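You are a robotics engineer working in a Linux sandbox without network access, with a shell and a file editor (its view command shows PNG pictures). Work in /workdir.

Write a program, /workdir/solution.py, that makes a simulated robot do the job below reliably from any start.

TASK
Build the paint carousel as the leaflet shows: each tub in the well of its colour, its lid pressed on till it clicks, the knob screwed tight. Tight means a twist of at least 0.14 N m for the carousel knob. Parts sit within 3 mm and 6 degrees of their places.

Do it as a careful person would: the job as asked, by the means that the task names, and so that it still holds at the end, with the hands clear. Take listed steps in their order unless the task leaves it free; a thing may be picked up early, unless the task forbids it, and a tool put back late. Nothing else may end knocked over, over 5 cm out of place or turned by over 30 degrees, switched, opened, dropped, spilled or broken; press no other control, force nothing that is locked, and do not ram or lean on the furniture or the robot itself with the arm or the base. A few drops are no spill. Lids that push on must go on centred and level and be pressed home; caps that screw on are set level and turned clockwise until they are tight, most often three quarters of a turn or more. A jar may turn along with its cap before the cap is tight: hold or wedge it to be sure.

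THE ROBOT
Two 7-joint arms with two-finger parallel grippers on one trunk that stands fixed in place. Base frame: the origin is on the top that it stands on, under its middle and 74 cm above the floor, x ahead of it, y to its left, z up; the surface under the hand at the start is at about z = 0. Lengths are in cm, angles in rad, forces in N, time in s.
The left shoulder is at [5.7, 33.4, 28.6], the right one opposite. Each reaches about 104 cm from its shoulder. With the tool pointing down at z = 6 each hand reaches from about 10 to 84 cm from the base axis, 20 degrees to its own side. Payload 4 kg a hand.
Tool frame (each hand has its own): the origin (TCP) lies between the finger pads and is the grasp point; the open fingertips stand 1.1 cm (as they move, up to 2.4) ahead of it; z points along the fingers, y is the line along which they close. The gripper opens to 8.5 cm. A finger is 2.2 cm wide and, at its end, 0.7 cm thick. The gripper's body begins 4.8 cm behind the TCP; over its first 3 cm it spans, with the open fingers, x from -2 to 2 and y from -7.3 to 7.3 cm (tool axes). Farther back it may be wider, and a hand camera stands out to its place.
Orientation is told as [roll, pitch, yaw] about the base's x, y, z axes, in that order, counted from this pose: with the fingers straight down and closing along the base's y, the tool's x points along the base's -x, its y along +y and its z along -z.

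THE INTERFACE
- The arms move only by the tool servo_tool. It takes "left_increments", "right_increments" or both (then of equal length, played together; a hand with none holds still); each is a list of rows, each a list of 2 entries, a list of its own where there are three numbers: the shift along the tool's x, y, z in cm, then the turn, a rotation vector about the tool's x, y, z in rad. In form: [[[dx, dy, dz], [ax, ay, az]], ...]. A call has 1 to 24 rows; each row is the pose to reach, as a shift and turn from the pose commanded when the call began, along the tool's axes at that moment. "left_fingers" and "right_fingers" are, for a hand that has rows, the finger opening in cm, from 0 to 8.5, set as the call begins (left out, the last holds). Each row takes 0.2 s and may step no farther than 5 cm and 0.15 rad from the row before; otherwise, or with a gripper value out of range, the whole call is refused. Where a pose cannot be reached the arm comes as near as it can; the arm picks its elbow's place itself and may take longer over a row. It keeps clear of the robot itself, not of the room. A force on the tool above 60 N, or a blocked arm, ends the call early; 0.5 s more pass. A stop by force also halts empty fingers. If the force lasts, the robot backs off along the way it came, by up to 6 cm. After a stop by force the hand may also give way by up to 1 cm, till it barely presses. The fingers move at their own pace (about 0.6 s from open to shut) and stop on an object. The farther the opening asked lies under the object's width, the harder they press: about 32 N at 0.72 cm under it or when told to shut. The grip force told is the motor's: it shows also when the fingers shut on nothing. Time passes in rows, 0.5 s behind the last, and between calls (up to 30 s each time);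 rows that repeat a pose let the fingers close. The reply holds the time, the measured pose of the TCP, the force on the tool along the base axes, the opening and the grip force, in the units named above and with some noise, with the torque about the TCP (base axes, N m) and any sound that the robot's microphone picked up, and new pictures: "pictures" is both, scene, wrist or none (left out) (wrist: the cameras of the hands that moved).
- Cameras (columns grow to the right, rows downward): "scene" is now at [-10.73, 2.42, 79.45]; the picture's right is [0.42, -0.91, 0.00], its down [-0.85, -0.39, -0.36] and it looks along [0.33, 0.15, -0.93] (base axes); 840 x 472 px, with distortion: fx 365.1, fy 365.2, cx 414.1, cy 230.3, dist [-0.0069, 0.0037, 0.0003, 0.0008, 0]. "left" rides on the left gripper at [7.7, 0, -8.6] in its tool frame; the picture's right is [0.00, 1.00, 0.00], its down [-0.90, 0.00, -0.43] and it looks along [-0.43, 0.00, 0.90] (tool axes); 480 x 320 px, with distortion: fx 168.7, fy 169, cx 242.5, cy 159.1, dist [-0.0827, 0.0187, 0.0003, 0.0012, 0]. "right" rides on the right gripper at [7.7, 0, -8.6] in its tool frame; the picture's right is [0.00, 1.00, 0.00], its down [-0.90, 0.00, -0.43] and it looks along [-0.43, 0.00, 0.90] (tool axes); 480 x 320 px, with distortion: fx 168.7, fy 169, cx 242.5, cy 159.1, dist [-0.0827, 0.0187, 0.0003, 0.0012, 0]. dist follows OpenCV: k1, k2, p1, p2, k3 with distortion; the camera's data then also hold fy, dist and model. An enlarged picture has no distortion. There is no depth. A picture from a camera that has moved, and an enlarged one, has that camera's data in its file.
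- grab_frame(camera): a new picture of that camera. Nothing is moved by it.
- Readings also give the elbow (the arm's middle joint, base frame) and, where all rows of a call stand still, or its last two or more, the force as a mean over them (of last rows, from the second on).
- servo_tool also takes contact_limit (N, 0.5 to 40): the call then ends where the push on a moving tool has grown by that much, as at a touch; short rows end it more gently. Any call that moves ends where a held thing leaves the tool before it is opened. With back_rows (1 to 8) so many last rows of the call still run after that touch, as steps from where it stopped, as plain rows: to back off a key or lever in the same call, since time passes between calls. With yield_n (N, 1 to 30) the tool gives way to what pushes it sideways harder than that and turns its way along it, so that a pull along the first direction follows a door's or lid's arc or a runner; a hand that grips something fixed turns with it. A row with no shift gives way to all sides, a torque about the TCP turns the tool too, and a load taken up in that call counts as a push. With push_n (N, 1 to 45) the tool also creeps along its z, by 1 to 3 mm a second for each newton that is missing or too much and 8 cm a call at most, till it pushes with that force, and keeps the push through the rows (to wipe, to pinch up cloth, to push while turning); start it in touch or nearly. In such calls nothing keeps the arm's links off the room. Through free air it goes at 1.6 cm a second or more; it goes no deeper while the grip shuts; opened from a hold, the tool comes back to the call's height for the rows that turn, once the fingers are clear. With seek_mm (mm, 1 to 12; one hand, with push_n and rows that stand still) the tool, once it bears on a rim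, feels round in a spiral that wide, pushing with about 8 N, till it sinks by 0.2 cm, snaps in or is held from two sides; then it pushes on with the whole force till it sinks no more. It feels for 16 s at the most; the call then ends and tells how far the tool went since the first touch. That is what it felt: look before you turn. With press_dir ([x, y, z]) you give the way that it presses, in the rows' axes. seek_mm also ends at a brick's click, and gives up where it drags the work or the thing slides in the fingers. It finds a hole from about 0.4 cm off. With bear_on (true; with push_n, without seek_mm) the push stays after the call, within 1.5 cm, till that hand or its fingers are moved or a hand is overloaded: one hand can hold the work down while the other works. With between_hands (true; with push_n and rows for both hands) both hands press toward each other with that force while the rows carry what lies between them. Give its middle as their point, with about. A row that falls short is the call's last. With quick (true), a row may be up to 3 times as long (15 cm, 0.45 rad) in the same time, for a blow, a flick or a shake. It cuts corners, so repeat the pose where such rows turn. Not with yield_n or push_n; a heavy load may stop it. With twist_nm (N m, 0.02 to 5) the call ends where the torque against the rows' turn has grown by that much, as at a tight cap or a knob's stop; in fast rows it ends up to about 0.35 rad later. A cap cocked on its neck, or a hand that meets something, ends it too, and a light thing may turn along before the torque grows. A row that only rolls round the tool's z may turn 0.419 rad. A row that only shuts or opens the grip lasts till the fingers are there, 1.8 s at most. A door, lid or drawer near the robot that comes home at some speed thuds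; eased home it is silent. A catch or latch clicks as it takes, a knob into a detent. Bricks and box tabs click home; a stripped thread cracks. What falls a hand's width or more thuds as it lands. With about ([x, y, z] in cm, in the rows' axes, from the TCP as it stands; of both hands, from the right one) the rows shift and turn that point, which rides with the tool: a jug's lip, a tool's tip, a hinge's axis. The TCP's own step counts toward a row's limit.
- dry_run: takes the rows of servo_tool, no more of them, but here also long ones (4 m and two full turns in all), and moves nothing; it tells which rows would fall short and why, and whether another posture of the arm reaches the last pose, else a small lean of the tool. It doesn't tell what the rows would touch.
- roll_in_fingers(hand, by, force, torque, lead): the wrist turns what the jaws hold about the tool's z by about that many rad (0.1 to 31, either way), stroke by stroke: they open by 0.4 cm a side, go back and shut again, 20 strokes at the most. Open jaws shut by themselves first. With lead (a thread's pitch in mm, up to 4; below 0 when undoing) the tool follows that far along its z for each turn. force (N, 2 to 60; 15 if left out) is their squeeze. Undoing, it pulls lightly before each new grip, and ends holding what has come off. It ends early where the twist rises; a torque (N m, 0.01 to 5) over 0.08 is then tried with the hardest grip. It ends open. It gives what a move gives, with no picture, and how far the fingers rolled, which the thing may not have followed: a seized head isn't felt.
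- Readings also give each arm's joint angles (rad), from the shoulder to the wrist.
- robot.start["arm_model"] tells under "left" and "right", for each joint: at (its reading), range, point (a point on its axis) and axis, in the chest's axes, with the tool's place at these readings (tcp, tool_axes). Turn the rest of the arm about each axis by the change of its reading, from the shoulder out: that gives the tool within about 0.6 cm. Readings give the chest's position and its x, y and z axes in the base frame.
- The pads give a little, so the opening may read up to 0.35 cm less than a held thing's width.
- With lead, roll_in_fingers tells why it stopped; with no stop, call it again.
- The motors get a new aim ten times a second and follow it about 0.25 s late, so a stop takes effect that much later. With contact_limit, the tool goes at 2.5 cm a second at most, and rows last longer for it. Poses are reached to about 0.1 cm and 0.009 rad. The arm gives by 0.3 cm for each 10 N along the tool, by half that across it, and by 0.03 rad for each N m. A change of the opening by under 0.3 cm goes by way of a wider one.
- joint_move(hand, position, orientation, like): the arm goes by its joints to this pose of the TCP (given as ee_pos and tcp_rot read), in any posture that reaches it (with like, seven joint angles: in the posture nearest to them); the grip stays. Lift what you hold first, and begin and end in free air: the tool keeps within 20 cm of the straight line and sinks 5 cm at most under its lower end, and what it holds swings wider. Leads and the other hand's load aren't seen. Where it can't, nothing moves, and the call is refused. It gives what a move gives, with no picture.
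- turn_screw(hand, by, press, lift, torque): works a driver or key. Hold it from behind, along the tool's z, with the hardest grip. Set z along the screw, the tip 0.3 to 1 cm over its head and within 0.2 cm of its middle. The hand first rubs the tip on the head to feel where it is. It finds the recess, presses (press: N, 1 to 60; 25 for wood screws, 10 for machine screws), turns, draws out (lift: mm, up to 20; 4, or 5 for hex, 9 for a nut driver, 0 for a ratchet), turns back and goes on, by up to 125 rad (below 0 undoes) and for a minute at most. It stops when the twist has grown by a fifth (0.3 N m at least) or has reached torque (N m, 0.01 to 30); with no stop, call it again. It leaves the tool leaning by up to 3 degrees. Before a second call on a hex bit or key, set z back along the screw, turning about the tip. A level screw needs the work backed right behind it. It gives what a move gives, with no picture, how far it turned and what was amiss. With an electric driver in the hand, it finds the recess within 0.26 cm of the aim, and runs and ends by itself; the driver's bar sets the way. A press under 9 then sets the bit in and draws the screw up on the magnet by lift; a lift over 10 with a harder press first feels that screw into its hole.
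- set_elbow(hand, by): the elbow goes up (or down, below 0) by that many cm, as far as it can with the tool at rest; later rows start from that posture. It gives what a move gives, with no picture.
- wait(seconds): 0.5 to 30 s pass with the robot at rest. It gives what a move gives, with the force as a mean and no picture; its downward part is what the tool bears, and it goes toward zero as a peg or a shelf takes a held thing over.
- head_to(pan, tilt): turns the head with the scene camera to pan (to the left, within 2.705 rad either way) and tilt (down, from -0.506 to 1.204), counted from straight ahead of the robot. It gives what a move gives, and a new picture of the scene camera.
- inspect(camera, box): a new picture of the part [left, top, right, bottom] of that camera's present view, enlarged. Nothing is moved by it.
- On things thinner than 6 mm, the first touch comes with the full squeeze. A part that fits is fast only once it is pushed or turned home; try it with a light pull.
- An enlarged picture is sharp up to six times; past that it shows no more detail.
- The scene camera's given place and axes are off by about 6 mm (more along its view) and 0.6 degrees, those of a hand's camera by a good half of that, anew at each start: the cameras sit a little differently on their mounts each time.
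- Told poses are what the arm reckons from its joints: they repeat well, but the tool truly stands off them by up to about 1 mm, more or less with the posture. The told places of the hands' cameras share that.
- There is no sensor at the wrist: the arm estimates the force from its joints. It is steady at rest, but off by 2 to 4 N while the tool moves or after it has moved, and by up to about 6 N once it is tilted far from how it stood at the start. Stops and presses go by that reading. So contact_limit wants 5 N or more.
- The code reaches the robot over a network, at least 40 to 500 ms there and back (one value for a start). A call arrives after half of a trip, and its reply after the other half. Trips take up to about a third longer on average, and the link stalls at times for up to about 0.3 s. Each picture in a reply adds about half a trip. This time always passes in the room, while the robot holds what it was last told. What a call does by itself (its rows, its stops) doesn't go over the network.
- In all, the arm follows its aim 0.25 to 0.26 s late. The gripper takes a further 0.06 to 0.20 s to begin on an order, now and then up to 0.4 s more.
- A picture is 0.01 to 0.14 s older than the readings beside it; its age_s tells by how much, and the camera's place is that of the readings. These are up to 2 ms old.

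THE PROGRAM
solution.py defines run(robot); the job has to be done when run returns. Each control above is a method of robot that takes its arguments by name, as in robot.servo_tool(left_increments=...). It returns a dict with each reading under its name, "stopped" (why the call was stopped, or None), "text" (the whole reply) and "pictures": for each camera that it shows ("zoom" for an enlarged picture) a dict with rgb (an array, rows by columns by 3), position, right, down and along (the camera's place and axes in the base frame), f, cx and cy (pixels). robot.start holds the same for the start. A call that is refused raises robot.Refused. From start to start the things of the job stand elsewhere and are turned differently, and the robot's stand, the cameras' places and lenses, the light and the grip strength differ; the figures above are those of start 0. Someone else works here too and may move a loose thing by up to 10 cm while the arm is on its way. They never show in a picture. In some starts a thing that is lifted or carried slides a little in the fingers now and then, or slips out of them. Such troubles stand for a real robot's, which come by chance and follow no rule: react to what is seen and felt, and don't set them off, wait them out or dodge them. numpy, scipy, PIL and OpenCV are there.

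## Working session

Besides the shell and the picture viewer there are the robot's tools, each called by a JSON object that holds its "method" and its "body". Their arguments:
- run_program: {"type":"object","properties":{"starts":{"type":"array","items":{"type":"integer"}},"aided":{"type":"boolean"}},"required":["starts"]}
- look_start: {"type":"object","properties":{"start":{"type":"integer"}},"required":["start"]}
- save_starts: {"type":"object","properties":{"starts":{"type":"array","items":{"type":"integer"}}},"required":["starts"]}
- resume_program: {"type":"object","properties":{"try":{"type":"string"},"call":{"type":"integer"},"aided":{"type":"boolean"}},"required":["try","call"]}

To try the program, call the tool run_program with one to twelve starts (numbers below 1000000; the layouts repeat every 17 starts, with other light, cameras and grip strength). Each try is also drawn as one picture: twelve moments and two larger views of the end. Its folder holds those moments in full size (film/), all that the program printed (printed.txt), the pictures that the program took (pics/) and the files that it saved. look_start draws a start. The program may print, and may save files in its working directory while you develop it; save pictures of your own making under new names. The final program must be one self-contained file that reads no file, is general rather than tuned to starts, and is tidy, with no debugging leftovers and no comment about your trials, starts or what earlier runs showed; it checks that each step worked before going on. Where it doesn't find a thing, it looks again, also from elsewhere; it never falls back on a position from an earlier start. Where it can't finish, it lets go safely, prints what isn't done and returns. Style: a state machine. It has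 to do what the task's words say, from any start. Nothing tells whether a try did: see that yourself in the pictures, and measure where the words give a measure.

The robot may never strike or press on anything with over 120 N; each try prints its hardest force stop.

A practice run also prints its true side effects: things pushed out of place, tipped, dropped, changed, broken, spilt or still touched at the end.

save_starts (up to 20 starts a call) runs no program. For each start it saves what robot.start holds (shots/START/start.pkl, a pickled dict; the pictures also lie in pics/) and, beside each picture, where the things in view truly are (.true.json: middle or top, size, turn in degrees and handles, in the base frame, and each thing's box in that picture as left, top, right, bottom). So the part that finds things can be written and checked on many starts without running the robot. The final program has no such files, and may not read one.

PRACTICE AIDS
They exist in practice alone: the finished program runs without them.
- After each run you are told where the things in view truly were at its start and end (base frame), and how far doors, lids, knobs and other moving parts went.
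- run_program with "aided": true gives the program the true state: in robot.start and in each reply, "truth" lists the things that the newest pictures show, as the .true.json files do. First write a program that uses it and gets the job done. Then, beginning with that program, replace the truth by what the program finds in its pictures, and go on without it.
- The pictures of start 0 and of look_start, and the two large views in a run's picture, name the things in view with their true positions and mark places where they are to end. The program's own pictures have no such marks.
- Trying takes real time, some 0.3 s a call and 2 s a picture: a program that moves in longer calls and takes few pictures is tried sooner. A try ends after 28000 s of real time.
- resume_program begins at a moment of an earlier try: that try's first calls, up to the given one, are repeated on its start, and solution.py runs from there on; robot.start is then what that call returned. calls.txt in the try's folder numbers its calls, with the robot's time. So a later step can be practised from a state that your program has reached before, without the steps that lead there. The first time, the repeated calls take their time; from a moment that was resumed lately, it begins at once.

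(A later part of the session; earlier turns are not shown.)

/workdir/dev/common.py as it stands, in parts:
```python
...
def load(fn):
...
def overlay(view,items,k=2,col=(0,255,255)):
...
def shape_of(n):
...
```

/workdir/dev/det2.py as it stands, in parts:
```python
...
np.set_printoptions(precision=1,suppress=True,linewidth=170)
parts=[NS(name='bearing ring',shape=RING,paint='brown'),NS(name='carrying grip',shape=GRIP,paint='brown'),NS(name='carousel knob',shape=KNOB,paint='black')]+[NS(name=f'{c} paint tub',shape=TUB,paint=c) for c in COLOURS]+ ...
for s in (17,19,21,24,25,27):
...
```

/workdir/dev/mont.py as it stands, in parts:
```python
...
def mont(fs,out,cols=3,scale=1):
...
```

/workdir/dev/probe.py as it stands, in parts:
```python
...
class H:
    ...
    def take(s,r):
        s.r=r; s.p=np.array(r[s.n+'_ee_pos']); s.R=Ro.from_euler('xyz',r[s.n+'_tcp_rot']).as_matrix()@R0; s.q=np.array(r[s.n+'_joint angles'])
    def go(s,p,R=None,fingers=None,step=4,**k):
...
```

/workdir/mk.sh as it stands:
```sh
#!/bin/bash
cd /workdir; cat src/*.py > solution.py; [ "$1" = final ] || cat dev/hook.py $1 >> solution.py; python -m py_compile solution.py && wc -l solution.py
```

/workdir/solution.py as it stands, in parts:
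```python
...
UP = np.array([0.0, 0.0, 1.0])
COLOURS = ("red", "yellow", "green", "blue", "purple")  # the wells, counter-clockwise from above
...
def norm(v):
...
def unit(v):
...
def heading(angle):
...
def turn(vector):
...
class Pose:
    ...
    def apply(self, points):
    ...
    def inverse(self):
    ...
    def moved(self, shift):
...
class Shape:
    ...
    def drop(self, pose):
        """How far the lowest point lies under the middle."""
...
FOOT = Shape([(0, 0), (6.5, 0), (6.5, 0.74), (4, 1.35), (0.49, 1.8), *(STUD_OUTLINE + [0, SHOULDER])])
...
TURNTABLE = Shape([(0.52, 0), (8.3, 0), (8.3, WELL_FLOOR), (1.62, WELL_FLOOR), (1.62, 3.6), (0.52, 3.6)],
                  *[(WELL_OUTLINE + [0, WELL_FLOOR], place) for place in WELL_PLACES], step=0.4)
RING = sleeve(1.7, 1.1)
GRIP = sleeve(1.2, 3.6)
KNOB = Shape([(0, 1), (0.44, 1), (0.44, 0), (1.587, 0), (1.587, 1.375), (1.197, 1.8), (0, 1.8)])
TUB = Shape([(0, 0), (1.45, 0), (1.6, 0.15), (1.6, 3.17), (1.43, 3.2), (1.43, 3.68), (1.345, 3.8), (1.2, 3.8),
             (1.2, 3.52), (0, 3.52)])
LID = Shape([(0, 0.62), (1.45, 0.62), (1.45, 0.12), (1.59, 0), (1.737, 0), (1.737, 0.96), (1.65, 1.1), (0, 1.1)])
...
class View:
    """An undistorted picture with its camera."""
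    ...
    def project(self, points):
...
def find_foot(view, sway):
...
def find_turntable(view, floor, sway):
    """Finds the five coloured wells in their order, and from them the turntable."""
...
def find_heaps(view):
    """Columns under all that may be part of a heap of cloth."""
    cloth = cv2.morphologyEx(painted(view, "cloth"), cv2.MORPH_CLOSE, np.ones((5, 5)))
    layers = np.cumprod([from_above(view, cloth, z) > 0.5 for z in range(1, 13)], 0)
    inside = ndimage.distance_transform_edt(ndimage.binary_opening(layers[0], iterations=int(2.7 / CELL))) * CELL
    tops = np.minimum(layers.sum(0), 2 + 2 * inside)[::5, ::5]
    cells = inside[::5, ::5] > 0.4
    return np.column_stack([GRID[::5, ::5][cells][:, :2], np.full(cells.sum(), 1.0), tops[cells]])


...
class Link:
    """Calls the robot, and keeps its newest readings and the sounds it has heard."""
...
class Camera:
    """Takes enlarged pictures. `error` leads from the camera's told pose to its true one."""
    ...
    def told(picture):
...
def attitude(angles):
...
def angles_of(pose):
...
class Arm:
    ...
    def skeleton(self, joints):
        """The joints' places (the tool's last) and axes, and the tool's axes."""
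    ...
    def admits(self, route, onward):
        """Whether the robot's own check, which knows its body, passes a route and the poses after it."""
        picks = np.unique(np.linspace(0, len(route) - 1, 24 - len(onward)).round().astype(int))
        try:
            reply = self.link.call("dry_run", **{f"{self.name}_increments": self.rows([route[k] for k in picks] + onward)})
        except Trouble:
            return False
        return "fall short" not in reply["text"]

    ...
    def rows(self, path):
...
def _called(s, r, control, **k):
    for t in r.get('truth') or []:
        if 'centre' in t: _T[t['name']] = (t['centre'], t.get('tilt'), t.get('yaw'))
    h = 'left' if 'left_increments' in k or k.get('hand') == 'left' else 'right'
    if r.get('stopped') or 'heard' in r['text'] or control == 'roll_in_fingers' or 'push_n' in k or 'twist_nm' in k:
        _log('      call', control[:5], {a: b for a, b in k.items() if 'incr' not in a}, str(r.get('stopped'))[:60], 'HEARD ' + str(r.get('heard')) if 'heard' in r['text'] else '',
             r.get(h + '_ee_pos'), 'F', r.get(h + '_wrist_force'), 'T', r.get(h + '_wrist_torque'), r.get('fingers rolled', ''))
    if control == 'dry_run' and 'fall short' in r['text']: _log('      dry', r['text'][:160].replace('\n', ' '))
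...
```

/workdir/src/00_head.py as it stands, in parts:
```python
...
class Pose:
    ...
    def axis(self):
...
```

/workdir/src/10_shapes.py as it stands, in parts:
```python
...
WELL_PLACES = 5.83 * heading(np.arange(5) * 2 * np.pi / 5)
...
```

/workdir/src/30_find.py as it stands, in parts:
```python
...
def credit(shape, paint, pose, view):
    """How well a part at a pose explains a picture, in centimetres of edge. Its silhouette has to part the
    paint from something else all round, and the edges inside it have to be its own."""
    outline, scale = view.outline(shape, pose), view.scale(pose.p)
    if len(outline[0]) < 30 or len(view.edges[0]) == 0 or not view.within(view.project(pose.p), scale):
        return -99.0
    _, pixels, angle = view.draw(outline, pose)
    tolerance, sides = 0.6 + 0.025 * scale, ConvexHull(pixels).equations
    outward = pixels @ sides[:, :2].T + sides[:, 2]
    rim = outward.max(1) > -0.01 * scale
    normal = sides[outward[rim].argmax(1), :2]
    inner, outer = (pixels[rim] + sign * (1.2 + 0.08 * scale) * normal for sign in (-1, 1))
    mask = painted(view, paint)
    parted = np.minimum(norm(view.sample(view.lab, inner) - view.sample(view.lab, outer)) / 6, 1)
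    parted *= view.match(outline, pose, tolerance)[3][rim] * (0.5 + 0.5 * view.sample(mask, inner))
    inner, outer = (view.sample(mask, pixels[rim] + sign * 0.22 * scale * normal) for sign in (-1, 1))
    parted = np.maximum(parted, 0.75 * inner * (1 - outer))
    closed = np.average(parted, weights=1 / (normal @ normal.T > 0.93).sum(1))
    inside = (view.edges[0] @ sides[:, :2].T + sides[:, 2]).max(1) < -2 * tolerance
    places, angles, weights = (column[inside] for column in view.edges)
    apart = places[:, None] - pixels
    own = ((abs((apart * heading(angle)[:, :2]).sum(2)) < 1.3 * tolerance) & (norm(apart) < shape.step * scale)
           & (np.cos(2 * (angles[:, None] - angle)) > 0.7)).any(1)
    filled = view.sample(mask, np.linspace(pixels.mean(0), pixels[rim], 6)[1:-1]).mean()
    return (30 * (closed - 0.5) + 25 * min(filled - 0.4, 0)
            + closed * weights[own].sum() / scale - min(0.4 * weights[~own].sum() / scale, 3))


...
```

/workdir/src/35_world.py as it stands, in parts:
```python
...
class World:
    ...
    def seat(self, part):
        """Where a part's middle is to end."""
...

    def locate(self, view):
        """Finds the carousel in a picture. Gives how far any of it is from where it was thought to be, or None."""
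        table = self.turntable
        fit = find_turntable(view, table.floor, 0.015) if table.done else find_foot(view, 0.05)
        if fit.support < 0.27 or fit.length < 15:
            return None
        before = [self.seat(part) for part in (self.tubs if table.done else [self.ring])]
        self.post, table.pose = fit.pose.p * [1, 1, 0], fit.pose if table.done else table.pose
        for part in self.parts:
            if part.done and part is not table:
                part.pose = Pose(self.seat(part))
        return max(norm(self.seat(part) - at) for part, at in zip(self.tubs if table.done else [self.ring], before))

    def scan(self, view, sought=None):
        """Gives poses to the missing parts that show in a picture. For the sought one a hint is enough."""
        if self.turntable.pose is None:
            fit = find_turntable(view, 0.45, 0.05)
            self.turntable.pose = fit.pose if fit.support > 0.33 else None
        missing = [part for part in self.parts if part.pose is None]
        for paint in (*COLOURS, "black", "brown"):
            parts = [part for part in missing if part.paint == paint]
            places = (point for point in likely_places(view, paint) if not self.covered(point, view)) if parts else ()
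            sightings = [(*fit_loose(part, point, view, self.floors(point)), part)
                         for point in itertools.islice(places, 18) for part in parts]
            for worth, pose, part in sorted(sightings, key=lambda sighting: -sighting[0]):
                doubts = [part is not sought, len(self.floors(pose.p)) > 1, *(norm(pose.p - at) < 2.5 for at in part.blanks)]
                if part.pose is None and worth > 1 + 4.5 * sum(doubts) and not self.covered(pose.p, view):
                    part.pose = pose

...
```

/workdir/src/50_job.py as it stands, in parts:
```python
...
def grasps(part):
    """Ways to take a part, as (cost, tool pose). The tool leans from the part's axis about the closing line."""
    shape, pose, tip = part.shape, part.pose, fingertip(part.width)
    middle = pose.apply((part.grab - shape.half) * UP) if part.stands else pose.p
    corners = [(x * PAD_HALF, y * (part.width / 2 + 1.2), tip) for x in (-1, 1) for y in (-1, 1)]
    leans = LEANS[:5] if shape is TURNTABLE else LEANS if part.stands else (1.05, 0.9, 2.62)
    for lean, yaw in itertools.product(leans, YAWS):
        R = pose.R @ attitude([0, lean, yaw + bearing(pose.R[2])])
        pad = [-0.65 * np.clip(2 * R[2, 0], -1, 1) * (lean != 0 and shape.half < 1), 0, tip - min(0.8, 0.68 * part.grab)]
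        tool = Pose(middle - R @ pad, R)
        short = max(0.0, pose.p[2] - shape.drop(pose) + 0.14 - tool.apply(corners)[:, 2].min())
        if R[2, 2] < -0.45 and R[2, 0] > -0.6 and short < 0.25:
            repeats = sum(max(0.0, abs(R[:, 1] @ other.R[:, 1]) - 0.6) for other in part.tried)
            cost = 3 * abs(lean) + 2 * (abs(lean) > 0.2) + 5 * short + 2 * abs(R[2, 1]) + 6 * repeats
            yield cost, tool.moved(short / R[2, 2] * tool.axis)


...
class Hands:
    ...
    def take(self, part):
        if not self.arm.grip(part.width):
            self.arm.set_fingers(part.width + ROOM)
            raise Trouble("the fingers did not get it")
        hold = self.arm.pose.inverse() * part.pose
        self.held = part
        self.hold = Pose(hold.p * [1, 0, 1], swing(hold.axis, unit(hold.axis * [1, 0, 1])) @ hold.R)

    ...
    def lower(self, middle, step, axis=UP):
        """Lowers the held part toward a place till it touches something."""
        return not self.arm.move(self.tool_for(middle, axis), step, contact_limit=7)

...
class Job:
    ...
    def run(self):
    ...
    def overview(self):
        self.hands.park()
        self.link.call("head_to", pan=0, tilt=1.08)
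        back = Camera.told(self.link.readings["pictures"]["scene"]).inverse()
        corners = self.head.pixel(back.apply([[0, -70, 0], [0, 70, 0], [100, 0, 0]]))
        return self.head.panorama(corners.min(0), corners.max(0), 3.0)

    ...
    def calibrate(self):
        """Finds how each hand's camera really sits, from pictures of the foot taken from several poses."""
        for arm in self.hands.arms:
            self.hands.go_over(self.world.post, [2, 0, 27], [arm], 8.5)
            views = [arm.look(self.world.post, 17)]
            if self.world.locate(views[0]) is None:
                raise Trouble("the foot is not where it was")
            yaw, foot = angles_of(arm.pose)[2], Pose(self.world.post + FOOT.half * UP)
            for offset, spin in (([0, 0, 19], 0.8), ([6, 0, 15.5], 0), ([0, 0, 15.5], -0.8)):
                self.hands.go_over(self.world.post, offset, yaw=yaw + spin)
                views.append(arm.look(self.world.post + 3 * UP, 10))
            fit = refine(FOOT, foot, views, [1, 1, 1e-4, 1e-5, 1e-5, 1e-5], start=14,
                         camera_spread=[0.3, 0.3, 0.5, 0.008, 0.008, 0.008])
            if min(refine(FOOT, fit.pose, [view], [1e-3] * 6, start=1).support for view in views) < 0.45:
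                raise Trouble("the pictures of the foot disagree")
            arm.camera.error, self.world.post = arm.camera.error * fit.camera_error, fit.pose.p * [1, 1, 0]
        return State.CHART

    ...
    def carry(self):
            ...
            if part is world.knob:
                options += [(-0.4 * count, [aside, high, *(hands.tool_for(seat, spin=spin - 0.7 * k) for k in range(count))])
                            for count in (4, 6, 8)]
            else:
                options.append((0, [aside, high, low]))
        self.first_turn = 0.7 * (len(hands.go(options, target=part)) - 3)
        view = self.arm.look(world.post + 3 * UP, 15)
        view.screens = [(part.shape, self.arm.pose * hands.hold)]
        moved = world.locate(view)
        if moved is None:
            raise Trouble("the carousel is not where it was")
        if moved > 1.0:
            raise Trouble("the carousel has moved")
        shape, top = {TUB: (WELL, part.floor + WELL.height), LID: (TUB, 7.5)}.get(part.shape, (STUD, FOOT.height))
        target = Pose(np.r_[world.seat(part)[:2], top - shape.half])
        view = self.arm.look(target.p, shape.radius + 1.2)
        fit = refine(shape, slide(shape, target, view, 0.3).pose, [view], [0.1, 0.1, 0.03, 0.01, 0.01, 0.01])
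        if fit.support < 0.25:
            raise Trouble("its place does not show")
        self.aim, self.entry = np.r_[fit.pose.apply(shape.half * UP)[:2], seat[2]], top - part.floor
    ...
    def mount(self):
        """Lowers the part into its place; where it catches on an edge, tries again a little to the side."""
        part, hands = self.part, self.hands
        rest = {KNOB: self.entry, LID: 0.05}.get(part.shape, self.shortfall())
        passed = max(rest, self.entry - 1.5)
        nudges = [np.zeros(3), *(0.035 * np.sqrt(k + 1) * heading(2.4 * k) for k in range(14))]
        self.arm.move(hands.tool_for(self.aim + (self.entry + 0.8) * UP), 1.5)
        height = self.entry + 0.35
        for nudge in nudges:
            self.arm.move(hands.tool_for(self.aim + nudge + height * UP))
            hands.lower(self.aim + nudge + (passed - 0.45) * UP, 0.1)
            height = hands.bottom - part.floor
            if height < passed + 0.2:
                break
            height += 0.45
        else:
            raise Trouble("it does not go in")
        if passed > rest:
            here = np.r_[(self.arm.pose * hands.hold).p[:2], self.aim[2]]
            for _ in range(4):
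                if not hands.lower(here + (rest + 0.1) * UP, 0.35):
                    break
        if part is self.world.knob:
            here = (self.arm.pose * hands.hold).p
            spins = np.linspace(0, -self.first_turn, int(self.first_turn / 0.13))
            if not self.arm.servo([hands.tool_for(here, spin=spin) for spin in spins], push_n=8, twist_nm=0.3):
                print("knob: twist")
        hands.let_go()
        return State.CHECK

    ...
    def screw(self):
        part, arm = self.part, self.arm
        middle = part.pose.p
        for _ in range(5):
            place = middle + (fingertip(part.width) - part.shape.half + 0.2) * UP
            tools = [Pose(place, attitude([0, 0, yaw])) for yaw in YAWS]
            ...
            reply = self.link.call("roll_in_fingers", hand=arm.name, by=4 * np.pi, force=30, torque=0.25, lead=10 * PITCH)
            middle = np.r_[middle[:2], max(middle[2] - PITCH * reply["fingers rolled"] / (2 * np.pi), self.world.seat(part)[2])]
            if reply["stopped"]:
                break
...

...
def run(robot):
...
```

{"method": "run_program", "body": {"starts": [17], "aided": true}}

```text
start 17: the program crashed; ended at 21 s after 14 calls; force stops 0; side effects: none; picture: runs/013_start17/film.png
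truly, at the start (base frame, cm): carousel foot middle [34.0, 20.0, 5.5], turned -90.0 degrees; bearing ring middle [21.6, 31.9, 1.2], turned 152.0 degrees; carousel turntable middle [35.7, 42.5, 2.7], turned -90.0 degrees; red paint tub middle [27.6, -10.0, 2.8], turned 98.0 degrees; yellow paint tub middle [28.2, -0.5, 2.8], turned 116.0 degrees; green paint tub middle [18.8, 14.0, 1.9], turned 149.0 degrees; blue paint tub middle [15.9, -6.9, 1.9], turned 156.0 degrees; purple paint tub middle [13.6, 21.6, 1.9], turned 163.0 degrees; carrying grip middle [43.4, 26.9, 1.8], turned 179.0 degrees; red tub lid middle [21.6, 4.9, 1.5], turned -91.0 degrees; yellow tub lid middle [52.9, -14.3, 0.6], turned -160.0 degrees; green tub lid middle [11.0, 2.1, 0.6], turned -14.0 degrees; blue tub lid middle [48.8, -6.7, 0.6], turned -114.0 degrees; purple tub lid middle [40.1, 9.6, 0.6], turned -84.0 degrees; carousel knob middle [21.5, 60.4, 0.9], turned -110.0 degrees; carousel leaflet middle [56.5, 20.0, 13.3], turned -90.0 degrees
truly, at the end (base frame, cm): carousel foot middle [34.0, 20.0, 5.5], turned -90.0 degrees; bearing ring middle [21.6, 31.9, 1.2], turned 152.0 degrees; carousel turntable middle [35.7, 42.5, 2.7], turned -90.0 degrees; red paint tub middle [27.6, -10.0, 2.8], turned 98.0 degrees; yellow paint tub middle [28.2, -0.5, 2.8], turned 116.0 degrees; green paint tub middle [18.8, 14.0, 1.9], turned 149.0 degrees; blue paint tub middle [15.9, -6.9, 1.9], turned 156.0 degrees; purple paint tub middle [13.6, 21.6, 1.9], turned 163.0 degrees; carrying grip middle [43.4, 26.9, 1.8], turned 179.0 degrees; red tub lid middle [21.6, 4.9, 1.5], turned -91.0 degrees; yellow tub lid middle [52.9, -14.3, 0.6], turned -160.0 degrees; green tub lid middle [11.0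, 2.1, 0.6], turned -14.0 degrees; blue tub lid middle [48.8, -6.7, 0.6], turned -114.0 degrees; purple tub lid middle [40.1, 9.6, 0.6], turned -84.0 degrees; carousel knob middle [21.5, 60.4, 0.9], turned -110.0 degrees; carousel part board middle [31.5, 42.5, 0.5], turned -90.0 degrees
Traceback (most recent call last):
  File "solution.py", line 1446, in run
    Job(robot).run()
    ~~~~~~~~~~~~~~^^
  File "solution.py", line 1120, in run
    state = getattr(self, state.name.lower())()
  File "solution.py", line 1497, in g
    return f(self)
  File "solution.py", line 1155, in survey
    if self.world.locate(view) is not None:
       ~~~~~~~~~~~~~~~~~^^^^^^
  File "solution.py", line 1464, in g
    r = f(self, *a, **k); after(self, r, *a, **k); return r
  File "solution.py", line 626, in locate
    before = [self.seat(part) for part in (self.tubs if table.done else [self.ring])]
              ~~~~~~~~~^^^^^^
  File "solution.py", line 595, in seat
    return np.r_[place[:2], part.floor + part.shape.half]
                 ~~~~~^^^^
TypeError: 'NoneType' object is not subscriptable
```

```bash
cd /workdir && python - <<'EOF'
p='/workdir/src/35_world.py'; s=open(p).read()
a=s.index('    def locate'); b=s.index('    def scan')
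s=s[:a]+'''    def locate(self, view):
        """Finds the carousel, as far as it is built, in a picture. Gives whether it shows."""
        table = self.turntable
        fit = find_turntable(view, table.floor, 0.015) if table.done else find_foot(view, 0.05)
        if fit.support < 0.27 or fit.length < 15:
            return False
        self.post = fit.pose.p * [1, 1, 0]
        for part in self.parts:
            if part.done:
                part.pose = Pose(self.seat(part), fit.pose.R)
        return True

'''+s[b:]
open(p,'w').write(s)
p='/workdir/src/50_job.py'; s=open(p).read()
s=s.replace('self.world.locate(view) is not None','self.world.locate(view)').replace('self.world.locate(views[0]) is None','not self.world.locate(views[0])')
s=s.replace('''        moved = world.locate(view)
        if moved is None:''','''        if not world.locate(view):''').replace('if moved > 1.0:','if norm(world.seat(part) - seat) > 1.0:')
open(p,'w').write(s)
EOF
cat > dev/mock.py <<'EOF'
"""usage: mock.py layout [seed] [faults]  - crude stand-in robot for finding code and planning errors"""
import os,sys; os.environ['OMP_NUM_THREADS']=os.environ['OPENBLAS_NUM_THREADS']='1'
import pickle,json,glob,runpy,numpy as np,cv2
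cv2.setNumThreads(1)
lay=int(sys.argv[1]); seed=int(sys.argv[2]) if len(sys.argv)>2 else 0; faults=sys.argv[3] if len(sys.argv)>3 else ''
d=f'/tmp/mock/{lay}_{seed}'; os.system(f'rm -rf {d}; mkdir -p {d}'); os.chdir(d); rng=np.random.default_rng(seed*100+lay)
G=runpy.run_path('/workdir/solution.py'); globals().update({k:v for k,v in G.items() if k[0]!='_'})
T={}
for f in glob.glob(f'/workdir/shots/{lay}/pics/*.true.json'):
    for t in json.load(open(f))['things']:
        if 'size' in t or t['name'] not in T: T[t['name']]=t
RGB=dict(red=(190,45,50),yellow=(235,195,50),green=(70,150,70),blue=(55,95,175),purple=(140,75,180))
spec={'carousel foot':(FOOT,(70,100,85)),'bearing ring':(RING,(170,105,45)),'carousel turntable':(TURNTABLE,(230,228,215)),'carrying grip':(GRIP,(215,175,130)),'carousel knob':(KNOB,(65,65,68))}
for c in COLOURS: spec[f'{c} paint tub']=(TUB,RGB[c]); spec[f'{c} tub lid']=(LID,RGB[c])
P={}
for n,(sh,_) in spec.items():
    t=T.get(n,{'centre':[13.1,44.3,sh.half]}); R=turn(np.radians(t.get('yaw',0)-90)*UP)
    P[n]=Pose(np.array(t['centre'],float),turn(np.radians(t.get('tilt',0))*heading(rng.uniform(0,6.3)))@R)
if 'r' in faults:
    for n,(sh,_) in spec.items():
        while sh.radius<3:
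            p=np.r_[rng.uniform([8,-30],[48,60]) if lay!=8 else rng.uniform([12,-25],[88,14]),sh.half]
            if all(norm((p-q.p)[:2])>spec[m][0].radius+3.2 for m,q in P.items() if m!=n) and min(norm(p[:2]-[5.7,33.4]),norm(p[:2]-[5.7,-33.4]),norm(p[:2])+1.5)>10: P[n]=Pose(p); break
lc=np.array(T.get('carousel leaflet',{'centre':[61,14,0]})['centre'])*[1,1,0]; LR=turn((lay==8)*np.pi/2*UP)
LEAF=Pose(lc,LR).apply([[-9.65,-21,0],[-9.65,21,0],[3.8,21,26.5],[3.8,-21,26.5]])
def mesh(sh):
    a=np.linspace(0,2*np.pi,49); Q=[];N=[]
    for x,y,r,z,dr,dz in sh.faces:
        A=[x,y,z]+r*heading(a); B=[x,y,z+dz]+(r+dr)*heading(a); Q.append(np.stack([A[:-1],A[1:],B[1:],B[:-1]],1)); N.append(unit(dz*heading(a[1:]-.065)-dr*UP))
    return np.vstack(Q),np.vstack(N)
M={sh:mesh(sh) for sh,_ in spec.values()}
def render(cam,f,c,size):
    v=View(np.zeros((2,2,3)),2*f,2*np.array(c)-.5,cam); im=np.full((size[1]*2,size[0]*2,3),(175,150,112),np.uint8); L=[]
    if ((LEAF-cam.p)@cam.axis>1).all(): cv2.fillConvexPoly(im,v.project(LEAF).astype(np.int32),(205,205,200))
    for n,(sh,col) in spec.items():
        Q=P[n].apply(M[sh][0]); N=M[sh][1]@P[n].R.T; px=v.project(Q); m=Q.mean(1)
        ok=(((cam.p-m)*N).sum(1)>0)&((Q-cam.p)@cam.axis>1).all(1)&(px.max(1)>0).all(1)&(px.min(1)<2*np.array(size)).all(1)
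        L+=[(z,p,np.multiply(col,s).tolist()) for z,p,s in zip(m[ok,2],(px[ok]*16).astype(np.int32),(.7+.3*N[:,2]+.06*N[:,0]-.03*(P[n].p[2]+sh.half-m[:,2])*(sh is not FOOT))[ok])]
    for _,p,col in sorted(L,key=lambda e:e[0]): cv2.fillConvexPoly(im,p,col,8,4)
    return np.clip(cv2.resize(im,tuple(size),interpolation=cv2.INTER_AREA)+rng.normal(0,1.5,(size[1],size[0],1)),0,255).astype(np.uint8)
def floor_at(n):
    p=P[n].p; post=P['carousel foot'].p; sh=spec[n][0]; r=norm((p-post)[:2])
    if r<.3 and sh in(RING,TURNTABLE,GRIP,KNOB): return {RING:1.8,TURNTABLE:2.9,GRIP:6.5,KNOB:11.02-.77*Mock.turned/37.7}[sh]
    if r<8.3 and P['carousel turntable'].p[2]>4: return 7.05 if sh is LID and norm((p-P[n.replace('tub lid','paint tub')].p)[:2])<.3 else 3.7
    return 0
class Mock:
    turned=0
    class Refused(Exception): pass
    def __init__(s):
        s.start=pickle.load(open(f'/workdir/shots/{lay}/start.pkl','rb')); s.r={k:v for k,v in s.start.items() if k!='pictures'}; s.held={}; s.moves=0
        s.head=Camera.told(s.start['pictures']['scene']); s.mount={h:s.pose(h).inverse()*Camera.told(s.start['pictures'][h]) for h in('left','right')}
        s.err={h:Pose(rng.normal(0,.3,3),turn(rng.normal(0,.004,3))) for h in('left','right','scene')}; s.K={h:Arm(Link(s),h) for h in s.mount}
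    def pose(s,h): return Pose(np.array(s.r[h+'_ee_pos']),attitude(s.r[h+'_tcp_rot']))
    def pic(s,c,f,ctr):
        cam=s.head if c=='scene' else s.pose(c)*s.mount[c]; L=s.start['pictures'][c]
        return dict(L,rgb=render(cam*s.err[c],f,ctr,L['rgb'].shape[1::-1]),f=f,cx=ctr[0],cy=ctr[1],dist=[0]*5,position=cam.p,right=cam.R[:,0],down=cam.R[:,1],along=cam.R[:,2])
    def grab_frame(s,camera): L=s.start['pictures'][camera]; return dict(text='',pictures={camera:s.pic(camera,L['f'],(L['cx'],L['cy']))})
    def inspect(s,camera,box):
        L=s.start['pictures'][camera]; k=L['rgb'].shape[1]/(box[2]-box[0]); s.r['time']+=.6
        return dict(text='',pictures={'zoom':s.pic(camera,L['f']*k,((L['cx']-box[0])*k,(L['cy']-box[1])*k))})
    def reply(s,stopped=None,**k): s.r['time']+=.8; return dict(s.r,stopped=stopped,text='',pictures={},**k)
    def head_to(s,pan,tilt):
        s.head=Pose(np.array([-9.3,0,80.2]),np.array([[0,-np.sin(tilt),np.cos(tilt)],[-1,0,0],[0,-np.cos(tilt),-np.sin(tilt)]])); return dict(s.reply(),**s.grab_frame('scene'))
    def put(s,h,g,q):
        for _ in range(30):
            pt,ax,fr=s.K[h].skeleton(q); e=np.r_[(g.p-pt[7])/100,Rotation.from_matrix(g.R@fr.T).as_rotvec()]
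            if norm(e)<1e-4: break
            J=np.hstack([np.cross(ax,pt[7]-pt[:7])/100,ax]); q=np.clip(q+J@np.linalg.solve(J.T@J+1e-4*np.eye(6),e*min(1,.3/norm(e))),*s.K[h].limits.T)
        s.r.update({h+'_joint angles':q,h+'_ee_pos':pt[7],h+'_tcp_rot':angles_of(Pose(pt[7],fr))})
    def joint_move(s,hand,position,orientation,like): s.put(hand,Pose(np.array(position),attitude(orientation)),np.array(like)); s.r['time']+=5; return s.reply()
    def dry_run(s,**k): return dict(text='')
    def wait(s,seconds): return s.reply()
    def roll_in_fingers(s,hand,by,**k):
        r=min(by,37.7-Mock.turned); Mock.turned+=r; n='carousel knob'; P[n]=Pose(np.r_[P[n].p[:2],floor_at(n)+.9]); s.held.pop(hand,0); s.r[hand+'_opening']=4.8
        return s.reply('the twist at the wrist rose to the torque asked for' if r<by else None,**{'fingers rolled':r})
    def scatter(s,n,R,far):
        for _ in range(99):
            p=P[n].p+rng.uniform(0,far)*heading(rng.uniform(0,7))
            if all(norm((p-q.p)[:2])>spec[m][0].radius+spec[n][0].radius+.5 for m,q in P.items() if m!=n) and ((p-lc)@LR)[0]<-10-spec[n][0].radius and p[0]>13: break
        P[n]=Pose(np.r_[p[:2],spec[n][0].drop(Pose(R=R))],R); print('  mock put',n,P[n].p.round(1),round(np.degrees(P[n].tilt)))
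    def servo_tool(s,**k):
        h='left' if 'left_increments' in k else 'right'; base=s.pose(h); rows=k[h+'_increments']; assert len(rows)<=24; json.dumps(k)
        if h+'_fingers' in k:
            w=s.r[h+'_opening']=k[h+'_fingers']
            if h in s.held: n,_=s.held.pop(h); P[n]=P[n].moved((floor_at(n)+spec[n][0].drop(P[n])-P[n].p[2])*UP)
            for n,(sh,_) in spec.items():
                l=base.inverse()*P[n]; wd=3.25 if sh is TURNTABLE else 2*sh.radius
                if 0<w<wd and norm(l.p-[0,0,2.2])<1.5: s.held[h]=(n,Pose(l.p*[1,0,1],l.R)); s.r[h+'_opening']=wd-.06
        last=Pose()
        for d,a in rows:
            g=Pose(np.array(d),turn(a)); s.r['time']+=.2
            if norm(g.p-last.p)>5 or Rotation.from_matrix(g.R@last.R.T).magnitude()>.15: raise s.Refused('step')
            last=g; s.put(h,base*g,np.array(s.r[h+'_joint angles']))
            if h in s.held:
                n,l=s.held[h]; P[n]=s.pose(h)*l; sh=spec[n][0]
                if 'twist_nm' in k and Mock.turned>37.6: s.r[h+'_wrist_torque']=[0,0,.3]; return s.reply('the torque grew by the amount asked')
                if 'contact_limit' in k and P[n].p[2]-(sh.half if P[n].tilt<.1 else sh.drop(P[n]))<floor_at(n): return s.reply('the force on the tool changed by as much as was asked')
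                if 'd' in faults and len(k)==1 and rng.random()<.008 and floor_at(n)==0:
                    del s.held[h]; s.r[h+'_opening']-=.9; s.scatter(n,turn(rng.choice({TUB:[0,1,1,2],GRIP:[0,1],TURNTABLE:[0]}.get(sh,[0,2]))*np.pi/2*heading(rng.uniform(0,7))),10); return s.reply('the held thing left the tool')
            elif 'm' in faults and s.moves<3 and 12<s.pose(h).p[2]<16 and rng.random()<.02:
                n=min(P,key=lambda n:norm(P[n].p-s.pose(h).p))
                if floor_at(n)==0 and (n!='carousel foot' or floor_at('bearing ring')==0): s.moves+=1; s.scatter(n,np.eye(3),10)
        s.r[h+'_wrist_torque']=[0,0,0]
        if 'push_n' in k and h in s.held: Mock.turned=min(37.7,Mock.turned+rows[-1][1][2])
        return s.reply(**({'heard':'snap'} if 'push_n' in k and h not in s.held else {}))
m=Mock(); run(m); print('mock',lay,seed,'time',round(m.r['time']),'not placed:',[n for n in P if floor_at(n)==0 and 'foot' not in n]); os.system('' if 'k' in faults else 'rm -f *.pkl')
EOF
./mk.sh; time python dev/mock.py 0 2>&1 | tail -12
```

```text
1504 solution.py
set_down, bearing ring: something is in the way there
carry, bearing ring: its place does not show
carry, bearing ring: its place does not show
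set_down, bearing ring: something is in the way there
carry, bearing ring: the carousel is not where it was
carry, bearing ring: its place does not show
set_down, bearing ring: something is in the way there
set_down, bearing ring: something is in the way there
set_down, bearing ring: something is in the way there
set_down, bearing ring: something is in the way there
Not done: bearing ring, turntable, carrying grip, knob, red tub, yellow tub, green tub, blue tub, purple tub, red lid, yellow lid, green lid, blue lid, purple lid
mock 0 0 time 801 not placed: ['bearing ring', 'carousel turntable', 'carrying grip', 'carousel knob', 'red paint tub', 'red tub lid', 'yellow paint tub', 'yellow tub lid', 'green paint tub', 'green tub lid', 'blue paint tub', 'blue tub lid', 'purple paint tub', 'purple tub lid']
real	0m35.316s
user	0m34.948s
sys	0m0.294s
```

```bash
cd /workdir && grep -v "^    at" /tmp/mock/0_0/log.txt | sed -n 1,42p | cut -c1-170
```

```text
[0] SURVEY bearing ring 
[15]     locate v1 1 [34.22 19.67  0.  ]
[15] CALIBRATE bearing ring 
[24]     at left [33.22 17.94 27.  ] [ 0.    0.   -2.09] q [-0.2  0.1 -0.8  1.9  0.1  1.2 -1.6]
[24]     locate v2 1 [33.96 19.75  0.  ]
[27]     at left [33.96 19.75 19.  ] [-0.   -0.   -1.31] q [-0.1  0.2 -0.6  2.1  0.2  0.9 -2.5]
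[30]     at left [30.96 14.56 15.5 ] [ 0.    0.   -2.09] q [-0.   0.3 -0.8  2.1  0.3  0.8 -2. ]
[33]     at left [33.96 19.75 15.5 ] [ 0.    0.   -2.88] q [-0.3  0.4 -1.   2.1  0.5  0.8 -1.2]
[49]     at right [33.   21.73 27.  ] [-0.   -0.    2.09] q [ 0.9  0.8 -0.6  0.8  0.5  1.6 -2.4]
[49]     locate v6 1 [34.21 20.42  0.  ]
[52]     at right [34.21 20.42 19.  ] [-0.    0.    2.88] q [ 0.8  0.9 -0.8  1.   0.6  1.4 -1.7]
[55]     at right [31.21 25.62 15.5 ] [-0.   -0.    2.09] q [ 1.   1.  -0.6  0.9  0.5  1.4 -2.5]
[66]     at right [34.21 20.42 15.5 ] [-0.   -0.    1.31] q [ 0.6  1.2 -1.5  1.1  1.2  1.6  2.8]
[66]     supports [0.85, 0.88, 0.85, 0.9, 0.86, 0.89, 0.83, 0.88, 0.85, 0.9, 0.86, 0.89]
[66] CHART bearing ring 
[76]     scan v10 missing ['turntable']
[76]     supports [0.06]
[76] SEARCH turntable 
[82]     scan v11 missing ['turntable']
[89]     at left [21.01 49.42 26.  ] [ 0.   -0.   -2.09] q [-0.9 -0.1 -0.1  2.2 -0.   1.1 -0.2]
[89]     scan v12 missing ['turntable']
[98]     at left [13.   -1.73 26.  ] [ 0.    0.   -2.09] q [-0.8 -0.4 -1.7  1.8 -0.5  1.3 -1.8]
[98]     scan v13 missing ['turntable']
[111]     at right [ 21.01 -49.42  26.  ] [-0.   -0.    2.09] q [-0.9 -0.1 -0.1  2.2 -0.   1.1 -0.2]
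[111]     scan v14 missing ['turntable']
[126]     at left [24.01 51.15 26.  ] [-0. -0. -0.] q [-1.  -0.1 -0.2  2.1 -0.   1.1 -2.3]
[126]     scan v15 missing ['turntable']
[138]     at left [21.01 52.88 26.  ] [ 0.   -0.    2.09] q [-0.8 -0.1  0.1  2.1  0.   1.1  2. ]
[138]     scan v16 missing ['turntable']
[146]     at left [21.01 49.42 26.  ] [-0.   -0.   -2.09] q [-1.  -0.1 -0.1  2.2 -0.   1.1 -0.2]
[146]     scan v17 missing ['turntable']
[154]     at left [34.   -1.73 28.  ] [ 0.    0.   -2.09] q [ 0.3  0.5 -0.9  1.5  0.4  1.3 -2.3]
[154]     scan v18 missing ['turntable']
[161]     at left [34.   26.27 28.  ] [ 0.    0.   -2.09] q [-0.7  0.  -1.   1.9  0.   1.2 -1.3]
[161]     scan v19 missing ['turntable']
[175]     at right [ 34.   -26.27  28.  ] [-0.   -0.    2.09] q [-0.4  0.  -0.7  1.9  0.   1.2 -1.3]
[175]     scan v20 missing ['turntable']
[188]     at left [34.   53.27 28.  ] [-0.    0.   -2.09] q [-0.8  0.1 -0.2  1.8  0.   1.2 -0.4]
[188]     scan v21 missing ['turntable']
[201]     at right [ 34.   -53.27  28.  ] [0.   0.   2.09] q [-0.8  0.1 -0.2  1.8  0.   1.2 -0.4]
[201]     scan v22 missing ['turntable']
[209]     at right [56.07  0.52 28.  ] [-0.    0.    2.88] q [ 0.4  0.8 -0.5  0.8  0.3  1.6 -1. ]
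```

```bash
cd /workdir && python - <<'EOF'
p='/workdir/dev/mock.py'; s=open(p).read()
s=s.replace("        L+=[(z,p,np.multiply(col,s).tolist()) for z,p,s in zip(m[ok,2],","""        C=np.tile(col,(len(m),1)); l=M[sh][0].mean(1)
        if sh is FOOT: C[l[:,2]>4.5]=(190,190,195)
        if sh is TURNTABLE:
            for w,cc in zip(WELL_PLACES,COLOURS): C[(norm((l-w)[:,:2])<2.1)&(l[:,2]>-1)]=RGB[cc]
        L+=[(z,p,np.multiply(col,s).tolist()) for col,z,p,s in zip(C[ok],m[ok,2],""")
open(p,'w').write(s)
EOF
grep -A7 -m1 "SET_DOWN" /tmp/mock/0_0/log.txt | cut -c1-170; time python dev/mock.py 0 2>&1 | tail -8 | cut -c1-200
```

```text
[716] SET_DOWN bearing ring 
[716]     hold v72 [-0.24  0.12  2.19] t177.7 [ 0.01  0.04 -1.  ]
[719]     at left [39.01  1.3   4.74] [ 0.04  0.01 -1.07] q [ 0.8  0.7 -0.   1.8  0.1  0.6 -2.9]
[720]       call servo {'contact_limit': 7} the force on the tool changed by as much as was asked  [39.01  1.3   4.59] F [0.0, 0.0, 0.0] T [0, 0, 0] 
[721]       call servo {'contact_limit': 7} the force on the tool changed by as much as was asked  [39.01  1.3   4.45] F [0.0, 0.0, 0.0] T [0, 0, 0] 
[722]       call servo {'contact_limit': 7} the force on the tool changed by as much as was asked  [39.01  1.3   4.31] F [0.0, 0.0, 0.0] T [0, 0, 0] 
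[722]   !!! TROUBLE set_down bearing ring something is in the way there [39.01  1.3   4.31]
[722] RECOVER bearing ring 
approach, bearing ring: it is not where it seemed to be
approach, bearing ring: it is not where it seemed to be
approach, bearing ring: it is not where it seemed to be
approach, bearing ring: it is not where it seemed to be
approach, bearing ring: it is not where it seemed to be
search, bearing ring: it is nowhere to be seen
Not done: bearing ring, turntable, carrying grip, knob, red tub, yellow tub, green tub, blue tub, purple tub, red lid, yellow lid, green lid, blue lid, purple lid
mock 0 0 time 808 not placed: ['bearing ring', 'carousel turntable', 'carrying grip', 'carousel knob', 'red paint tub', 'red tub lid', 'yellow paint tub', 'yellow tub lid', 'green paint tub', 'green t
real	2m43.595s
user	2m41.276s
sys	0m0.798s
```

```bash
cd /workdir && grep -A12 -m1 "CHART" /tmp/mock/0_0/log.txt | cut -c1-170; timeout 25 python dev/mock.py 0 0 k >/dev/null 2>&1; cd dev; python -c "
from common import *
fs=sorted(glob.glob('/tmp/mock/0_0/*.pkl'))
mont([load(f).rgb[:,:] if 'pan' not in f else load(f).rgb[280:600,230:710] for f in fs[8:12]],'/workdir/pics/a.png',4,.7)"
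```

```text
[66] CHART bearing ring 
[76]     scan v10 missing []
[76]     supports [0.78]
[76] APPROACH bearing ring [21.47 31.71  1.59] t24.1
[90]     at right [21.47 31.71 11.59] [-0.   -0.    2.09] q [ 1.2  1.1 -0.5  0.8  0.5  1.4 -2.6]
[90]     fit v11 bearing ring 22.7 [21.62 31.87  1.28] t25.0 true None
[90]     fit v11 carrying grip -0.9 [21.7  31.51  1.87] t3.0 true None
[90] GRASP bearing ring 
[103]     at left [23.4  32.12  5.39] [-0.   -0.56 -3.  ] q [-0.3  0.7 -0.4  2.2  0.2  0.8 -0.3]
[108]     took [ 0.65 -0.    1.94] t173.1 3.34 0.0
[110]     supports [0.8, 0.84]
[110] CARRY bearing ring 
[112]     at left [26.16 18.93 15.98] [-0.   -0.12 -3.01] q [ 0.   0.2 -0.6  2.2  0.   0.8 -0.7]
```

View /workdir/pics/a.png

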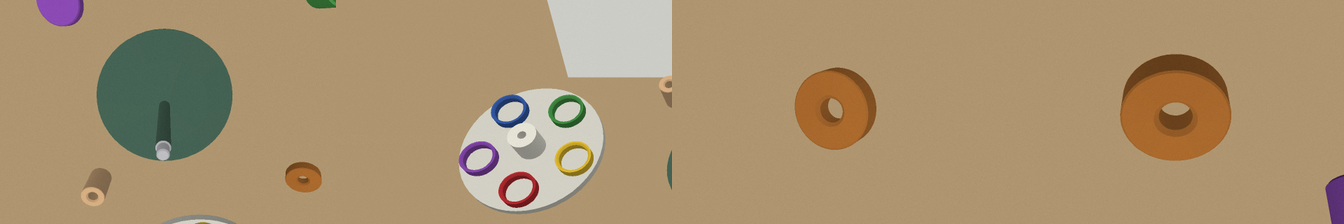

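```bash
cd /workdir && python - <<'EOF'
p='/workdir/src/50_job.py'; s=open(p).read()
s=s.replace('''        pad = [-0.65 * np.clip(2 * R[2, 0], -1, 1) * (lean != 0 and shape.half < 1), 0, tip - min(0.8, 0.68 * part.grab)]
        tool = Pose(middle - R @ pad, R)
''','''        cornerward = -0.7 * np.sin(2 * lean) * abs(pose.axis[2]) * (shape.half < 1)  # a flat part meets the pads' low corners
        tool = Pose(middle - R @ [cornerward, 0, tip - min(0.8, 0.68 * part.grab)], R)
''')
open(p,'w').write(s)
EOF
./mk.sh; timeout 60 python dev/mock.py 0 0 k >/dev/null 2>&1; grep -A16 -m1 "CARRY" /tmp/mock/0_0/log.txt | cut -c1-170
```

```text
1504 solution.py
[110] CARRY bearing ring 
[112]     at left [26.65 19.   15.92] [-0.   -0.12 -3.01] q [ 0.   0.2 -0.5  2.2  0.   0.8 -0.7]
[112]     locate v13 1 [33.99 20.    0.  ]
[115]     hold v15 [0.14 0.   1.96] t173.1 [-0.12 -0.   -0.99]
[115]     supports [0.79, 0.78, 0.86, 0.86, 0.86]
[115] MOUNT bearing ring [33.99 19.99  2.35]
[130] CHECK bearing ring 
[132]   !!! TROUBLE check bearing ring it is not where it seemed to be [34.49 20.06 17.5 ]
[132] RECOVER bearing ring 
[132] SEARCH bearing ring 
[134]     at left [32.56 19.54 20.  ] [-0.    0.   -2.88] q [ 0.   0.1 -0.5  2.1  0.1  0.9 -0.8]
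[134]     scan v17 missing []
[134] APPROACH bearing ring [33.75 37.3   0.6 ] t1.5
[140]     at left [33.75 37.3  10.6 ] [-0.    0.   -2.88] q [-0.4  0.3 -0.3  2.3  0.2  0.5 -0.3]
[140]     fit v18 bearing ring 5.8 [34.35 36.89  3.36] t22.0 true None
[140]     fit v18 carrying grip -2.1 [34.93 37.52  4.26] t23.2 true None
[140]     fit v18 yellow tub 17.9 [34.87 37.46  4.69] t24.3 true None
```

```bash
cd /workdir/dev && cat > see.py <<'EOF'
"""see.py dir n1 n2 ... : montage of saved views with the believed pose"""
from common import *
d=sys.argv[1]; ims=[]
for n in sys.argv[2:]:
    v=load(glob.glob(f'{d}/v{int(n):03d}_*')[0]); m=v.meta
    im=overlay(v,[(shape_of(m['part']),Pose(*m['pose']))] if m['pose'] else [],1)
    if im.shape[1]>500: im=cv2.resize(im,None,fx=.6,fy=.6,interpolation=cv2.INTER_AREA)
    ims.append(cv2.putText(im,n,(3,14),0,.5,(255,0,255)))
mont(ims,'/workdir/pics/a.png',min(len(ims),4 if ims[0].shape[1]<500 else 2),.8 if len(ims)>2 else 1)
EOF
python see.py /tmp/mock/0_0 16 18
```

```text
(no output)
```

View /workdir/pics/a.png

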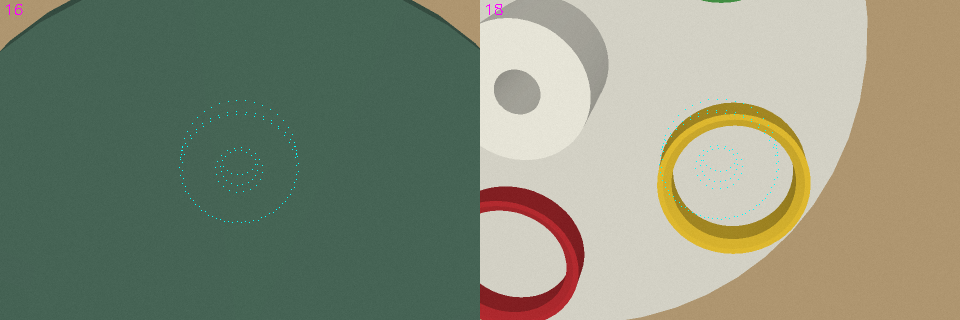

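```bash
cd /workdir && python - <<'EOF'
p='/workdir/src/30_find.py'; s=open(p).read()
s=s.replace("np.linspace(pixels.mean(0), pixels[rim], 6)[1:-1]).mean()","np.linspace(view.project(pose.p), pixels[rim], 7)[1:5]).mean()").replace("25 * min(filled - 0.4, 0)","70 * min(filled - 0.3, 0)")
open(p,'w').write(s)
p='/workdir/dev/mock.py'; s=open(p).read()
s=s.replace("if 0<w<wd and","if 0<w<wd<5 and")
open(p,'w').write(s)
EOF
./mk.sh; (timeout 300 python dev/mock.py 0 0 k 2>&1 | tail -8 | cut -c1-200) & (timeout 300 python dev/mock.py 8 0 k 2>&1 | tail -8 | cut -c1-200); wait
```

```text
1504 solution.py
check, red lid: it does not sit in its place
check, yellow lid: it does not sit in its place
The carousel is built.
mock 8 0 time 698 not placed: []
check, blue lid: it does not sit in its place
The carousel is built.
mock 0 0 time 707 not placed: []
```

{"method": "run_program", "body": {"starts": [17], "aided": true}}

```text
start 17: the program ran to its end; ended at 872 s after 515 calls; force stops 0; side effects: none; picture: runs/014_start17/film.png
truly, at the start (base frame, cm): carousel foot middle [34.0, 20.0, 5.5], turned -90.0 degrees; bearing ring middle [21.6, 31.9, 1.2], turned 152.0 degrees; carousel turntable middle [35.7, 42.5, 2.7], turned -90.0 degrees; red paint tub middle [27.6, -10.0, 2.8], turned 98.0 degrees; yellow paint tub middle [28.2, -0.5, 2.8], turned 116.0 degrees; green paint tub middle [18.8, 14.0, 1.9], turned 149.0 degrees; blue paint tub middle [15.9, -6.9, 1.9], turned 156.0 degrees; purple paint tub middle [13.6, 21.6, 1.9], turned 163.0 degrees; carrying grip middle [43.4, 26.9, 1.8], turned 179.0 degrees; red tub lid middle [21.6, 4.9, 1.5], turned -91.0 degrees; yellow tub lid middle [52.9, -14.3, 0.6], turned -160.0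 degrees; green tub lid middle [11.0, 2.1, 0.6], turned -14.0 degrees; blue tub lid middle [48.8, -6.7, 0.6], turned -114.0 degrees; purple tub lid middle [40.1, 9.6, 0.6], turned -84.0 degrees; carousel knob middle [21.5, 60.4, 0.9], turned -110.0 degrees; carousel leaflet middle [56.5, 20.0, 13.3], turned -90.0 degrees
truly, at the end (base frame, cm): carousel foot middle [34.0, 20.0, 5.5], turned -90.0 degrees; carousel turntable middle [34.0, 20.0, 4.7], turned -87.0 degrees; red paint tub middle [28.3, 19.7, 5.6], turned 103.0 degrees; yellow paint tub middle [32.5, 14.4, 5.6], turned 90.0 degrees; green paint tub middle [38.8, 16.8, 5.6], turned 156.0 degrees; blue paint tub middle [38.6, 23.6, 5.6], turned 152.0 degrees; purple paint tub middle [32.0, 25.4, 5.6], turned -163.0 degrees; carrying grip middle [34.0, 20.0, 8.3], turned -170.0 degrees; red tub lid middle [28.3, 19.7, 7.5], turned -88.0 degrees; yellow tub lid middle [32.5, 14.4, 7.6], turned -173.0 degrees; green tub lid middle [38.8, 16.8, 7.5], turned -15.0 degrees; blue tub lid middle [38.6, 23.6, 7.5], turned 108.0 degrees; purple tub lid middle [32.0, 25.4, 7.5], turned -23.0 degrees; carousel knob middle [34.0, 20.0, 11.2], turned 131.0 degrees; carousel part board middle [31.5, 42.5, 0.5], turned -90.0 degrees
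carry, blue tub: it left the fingers
approach, blue tub: it is not where it seemed to be
check, blue lid: it does not sit in its place
grasp, purple lid: the fingers met something
The carousel is built.
```

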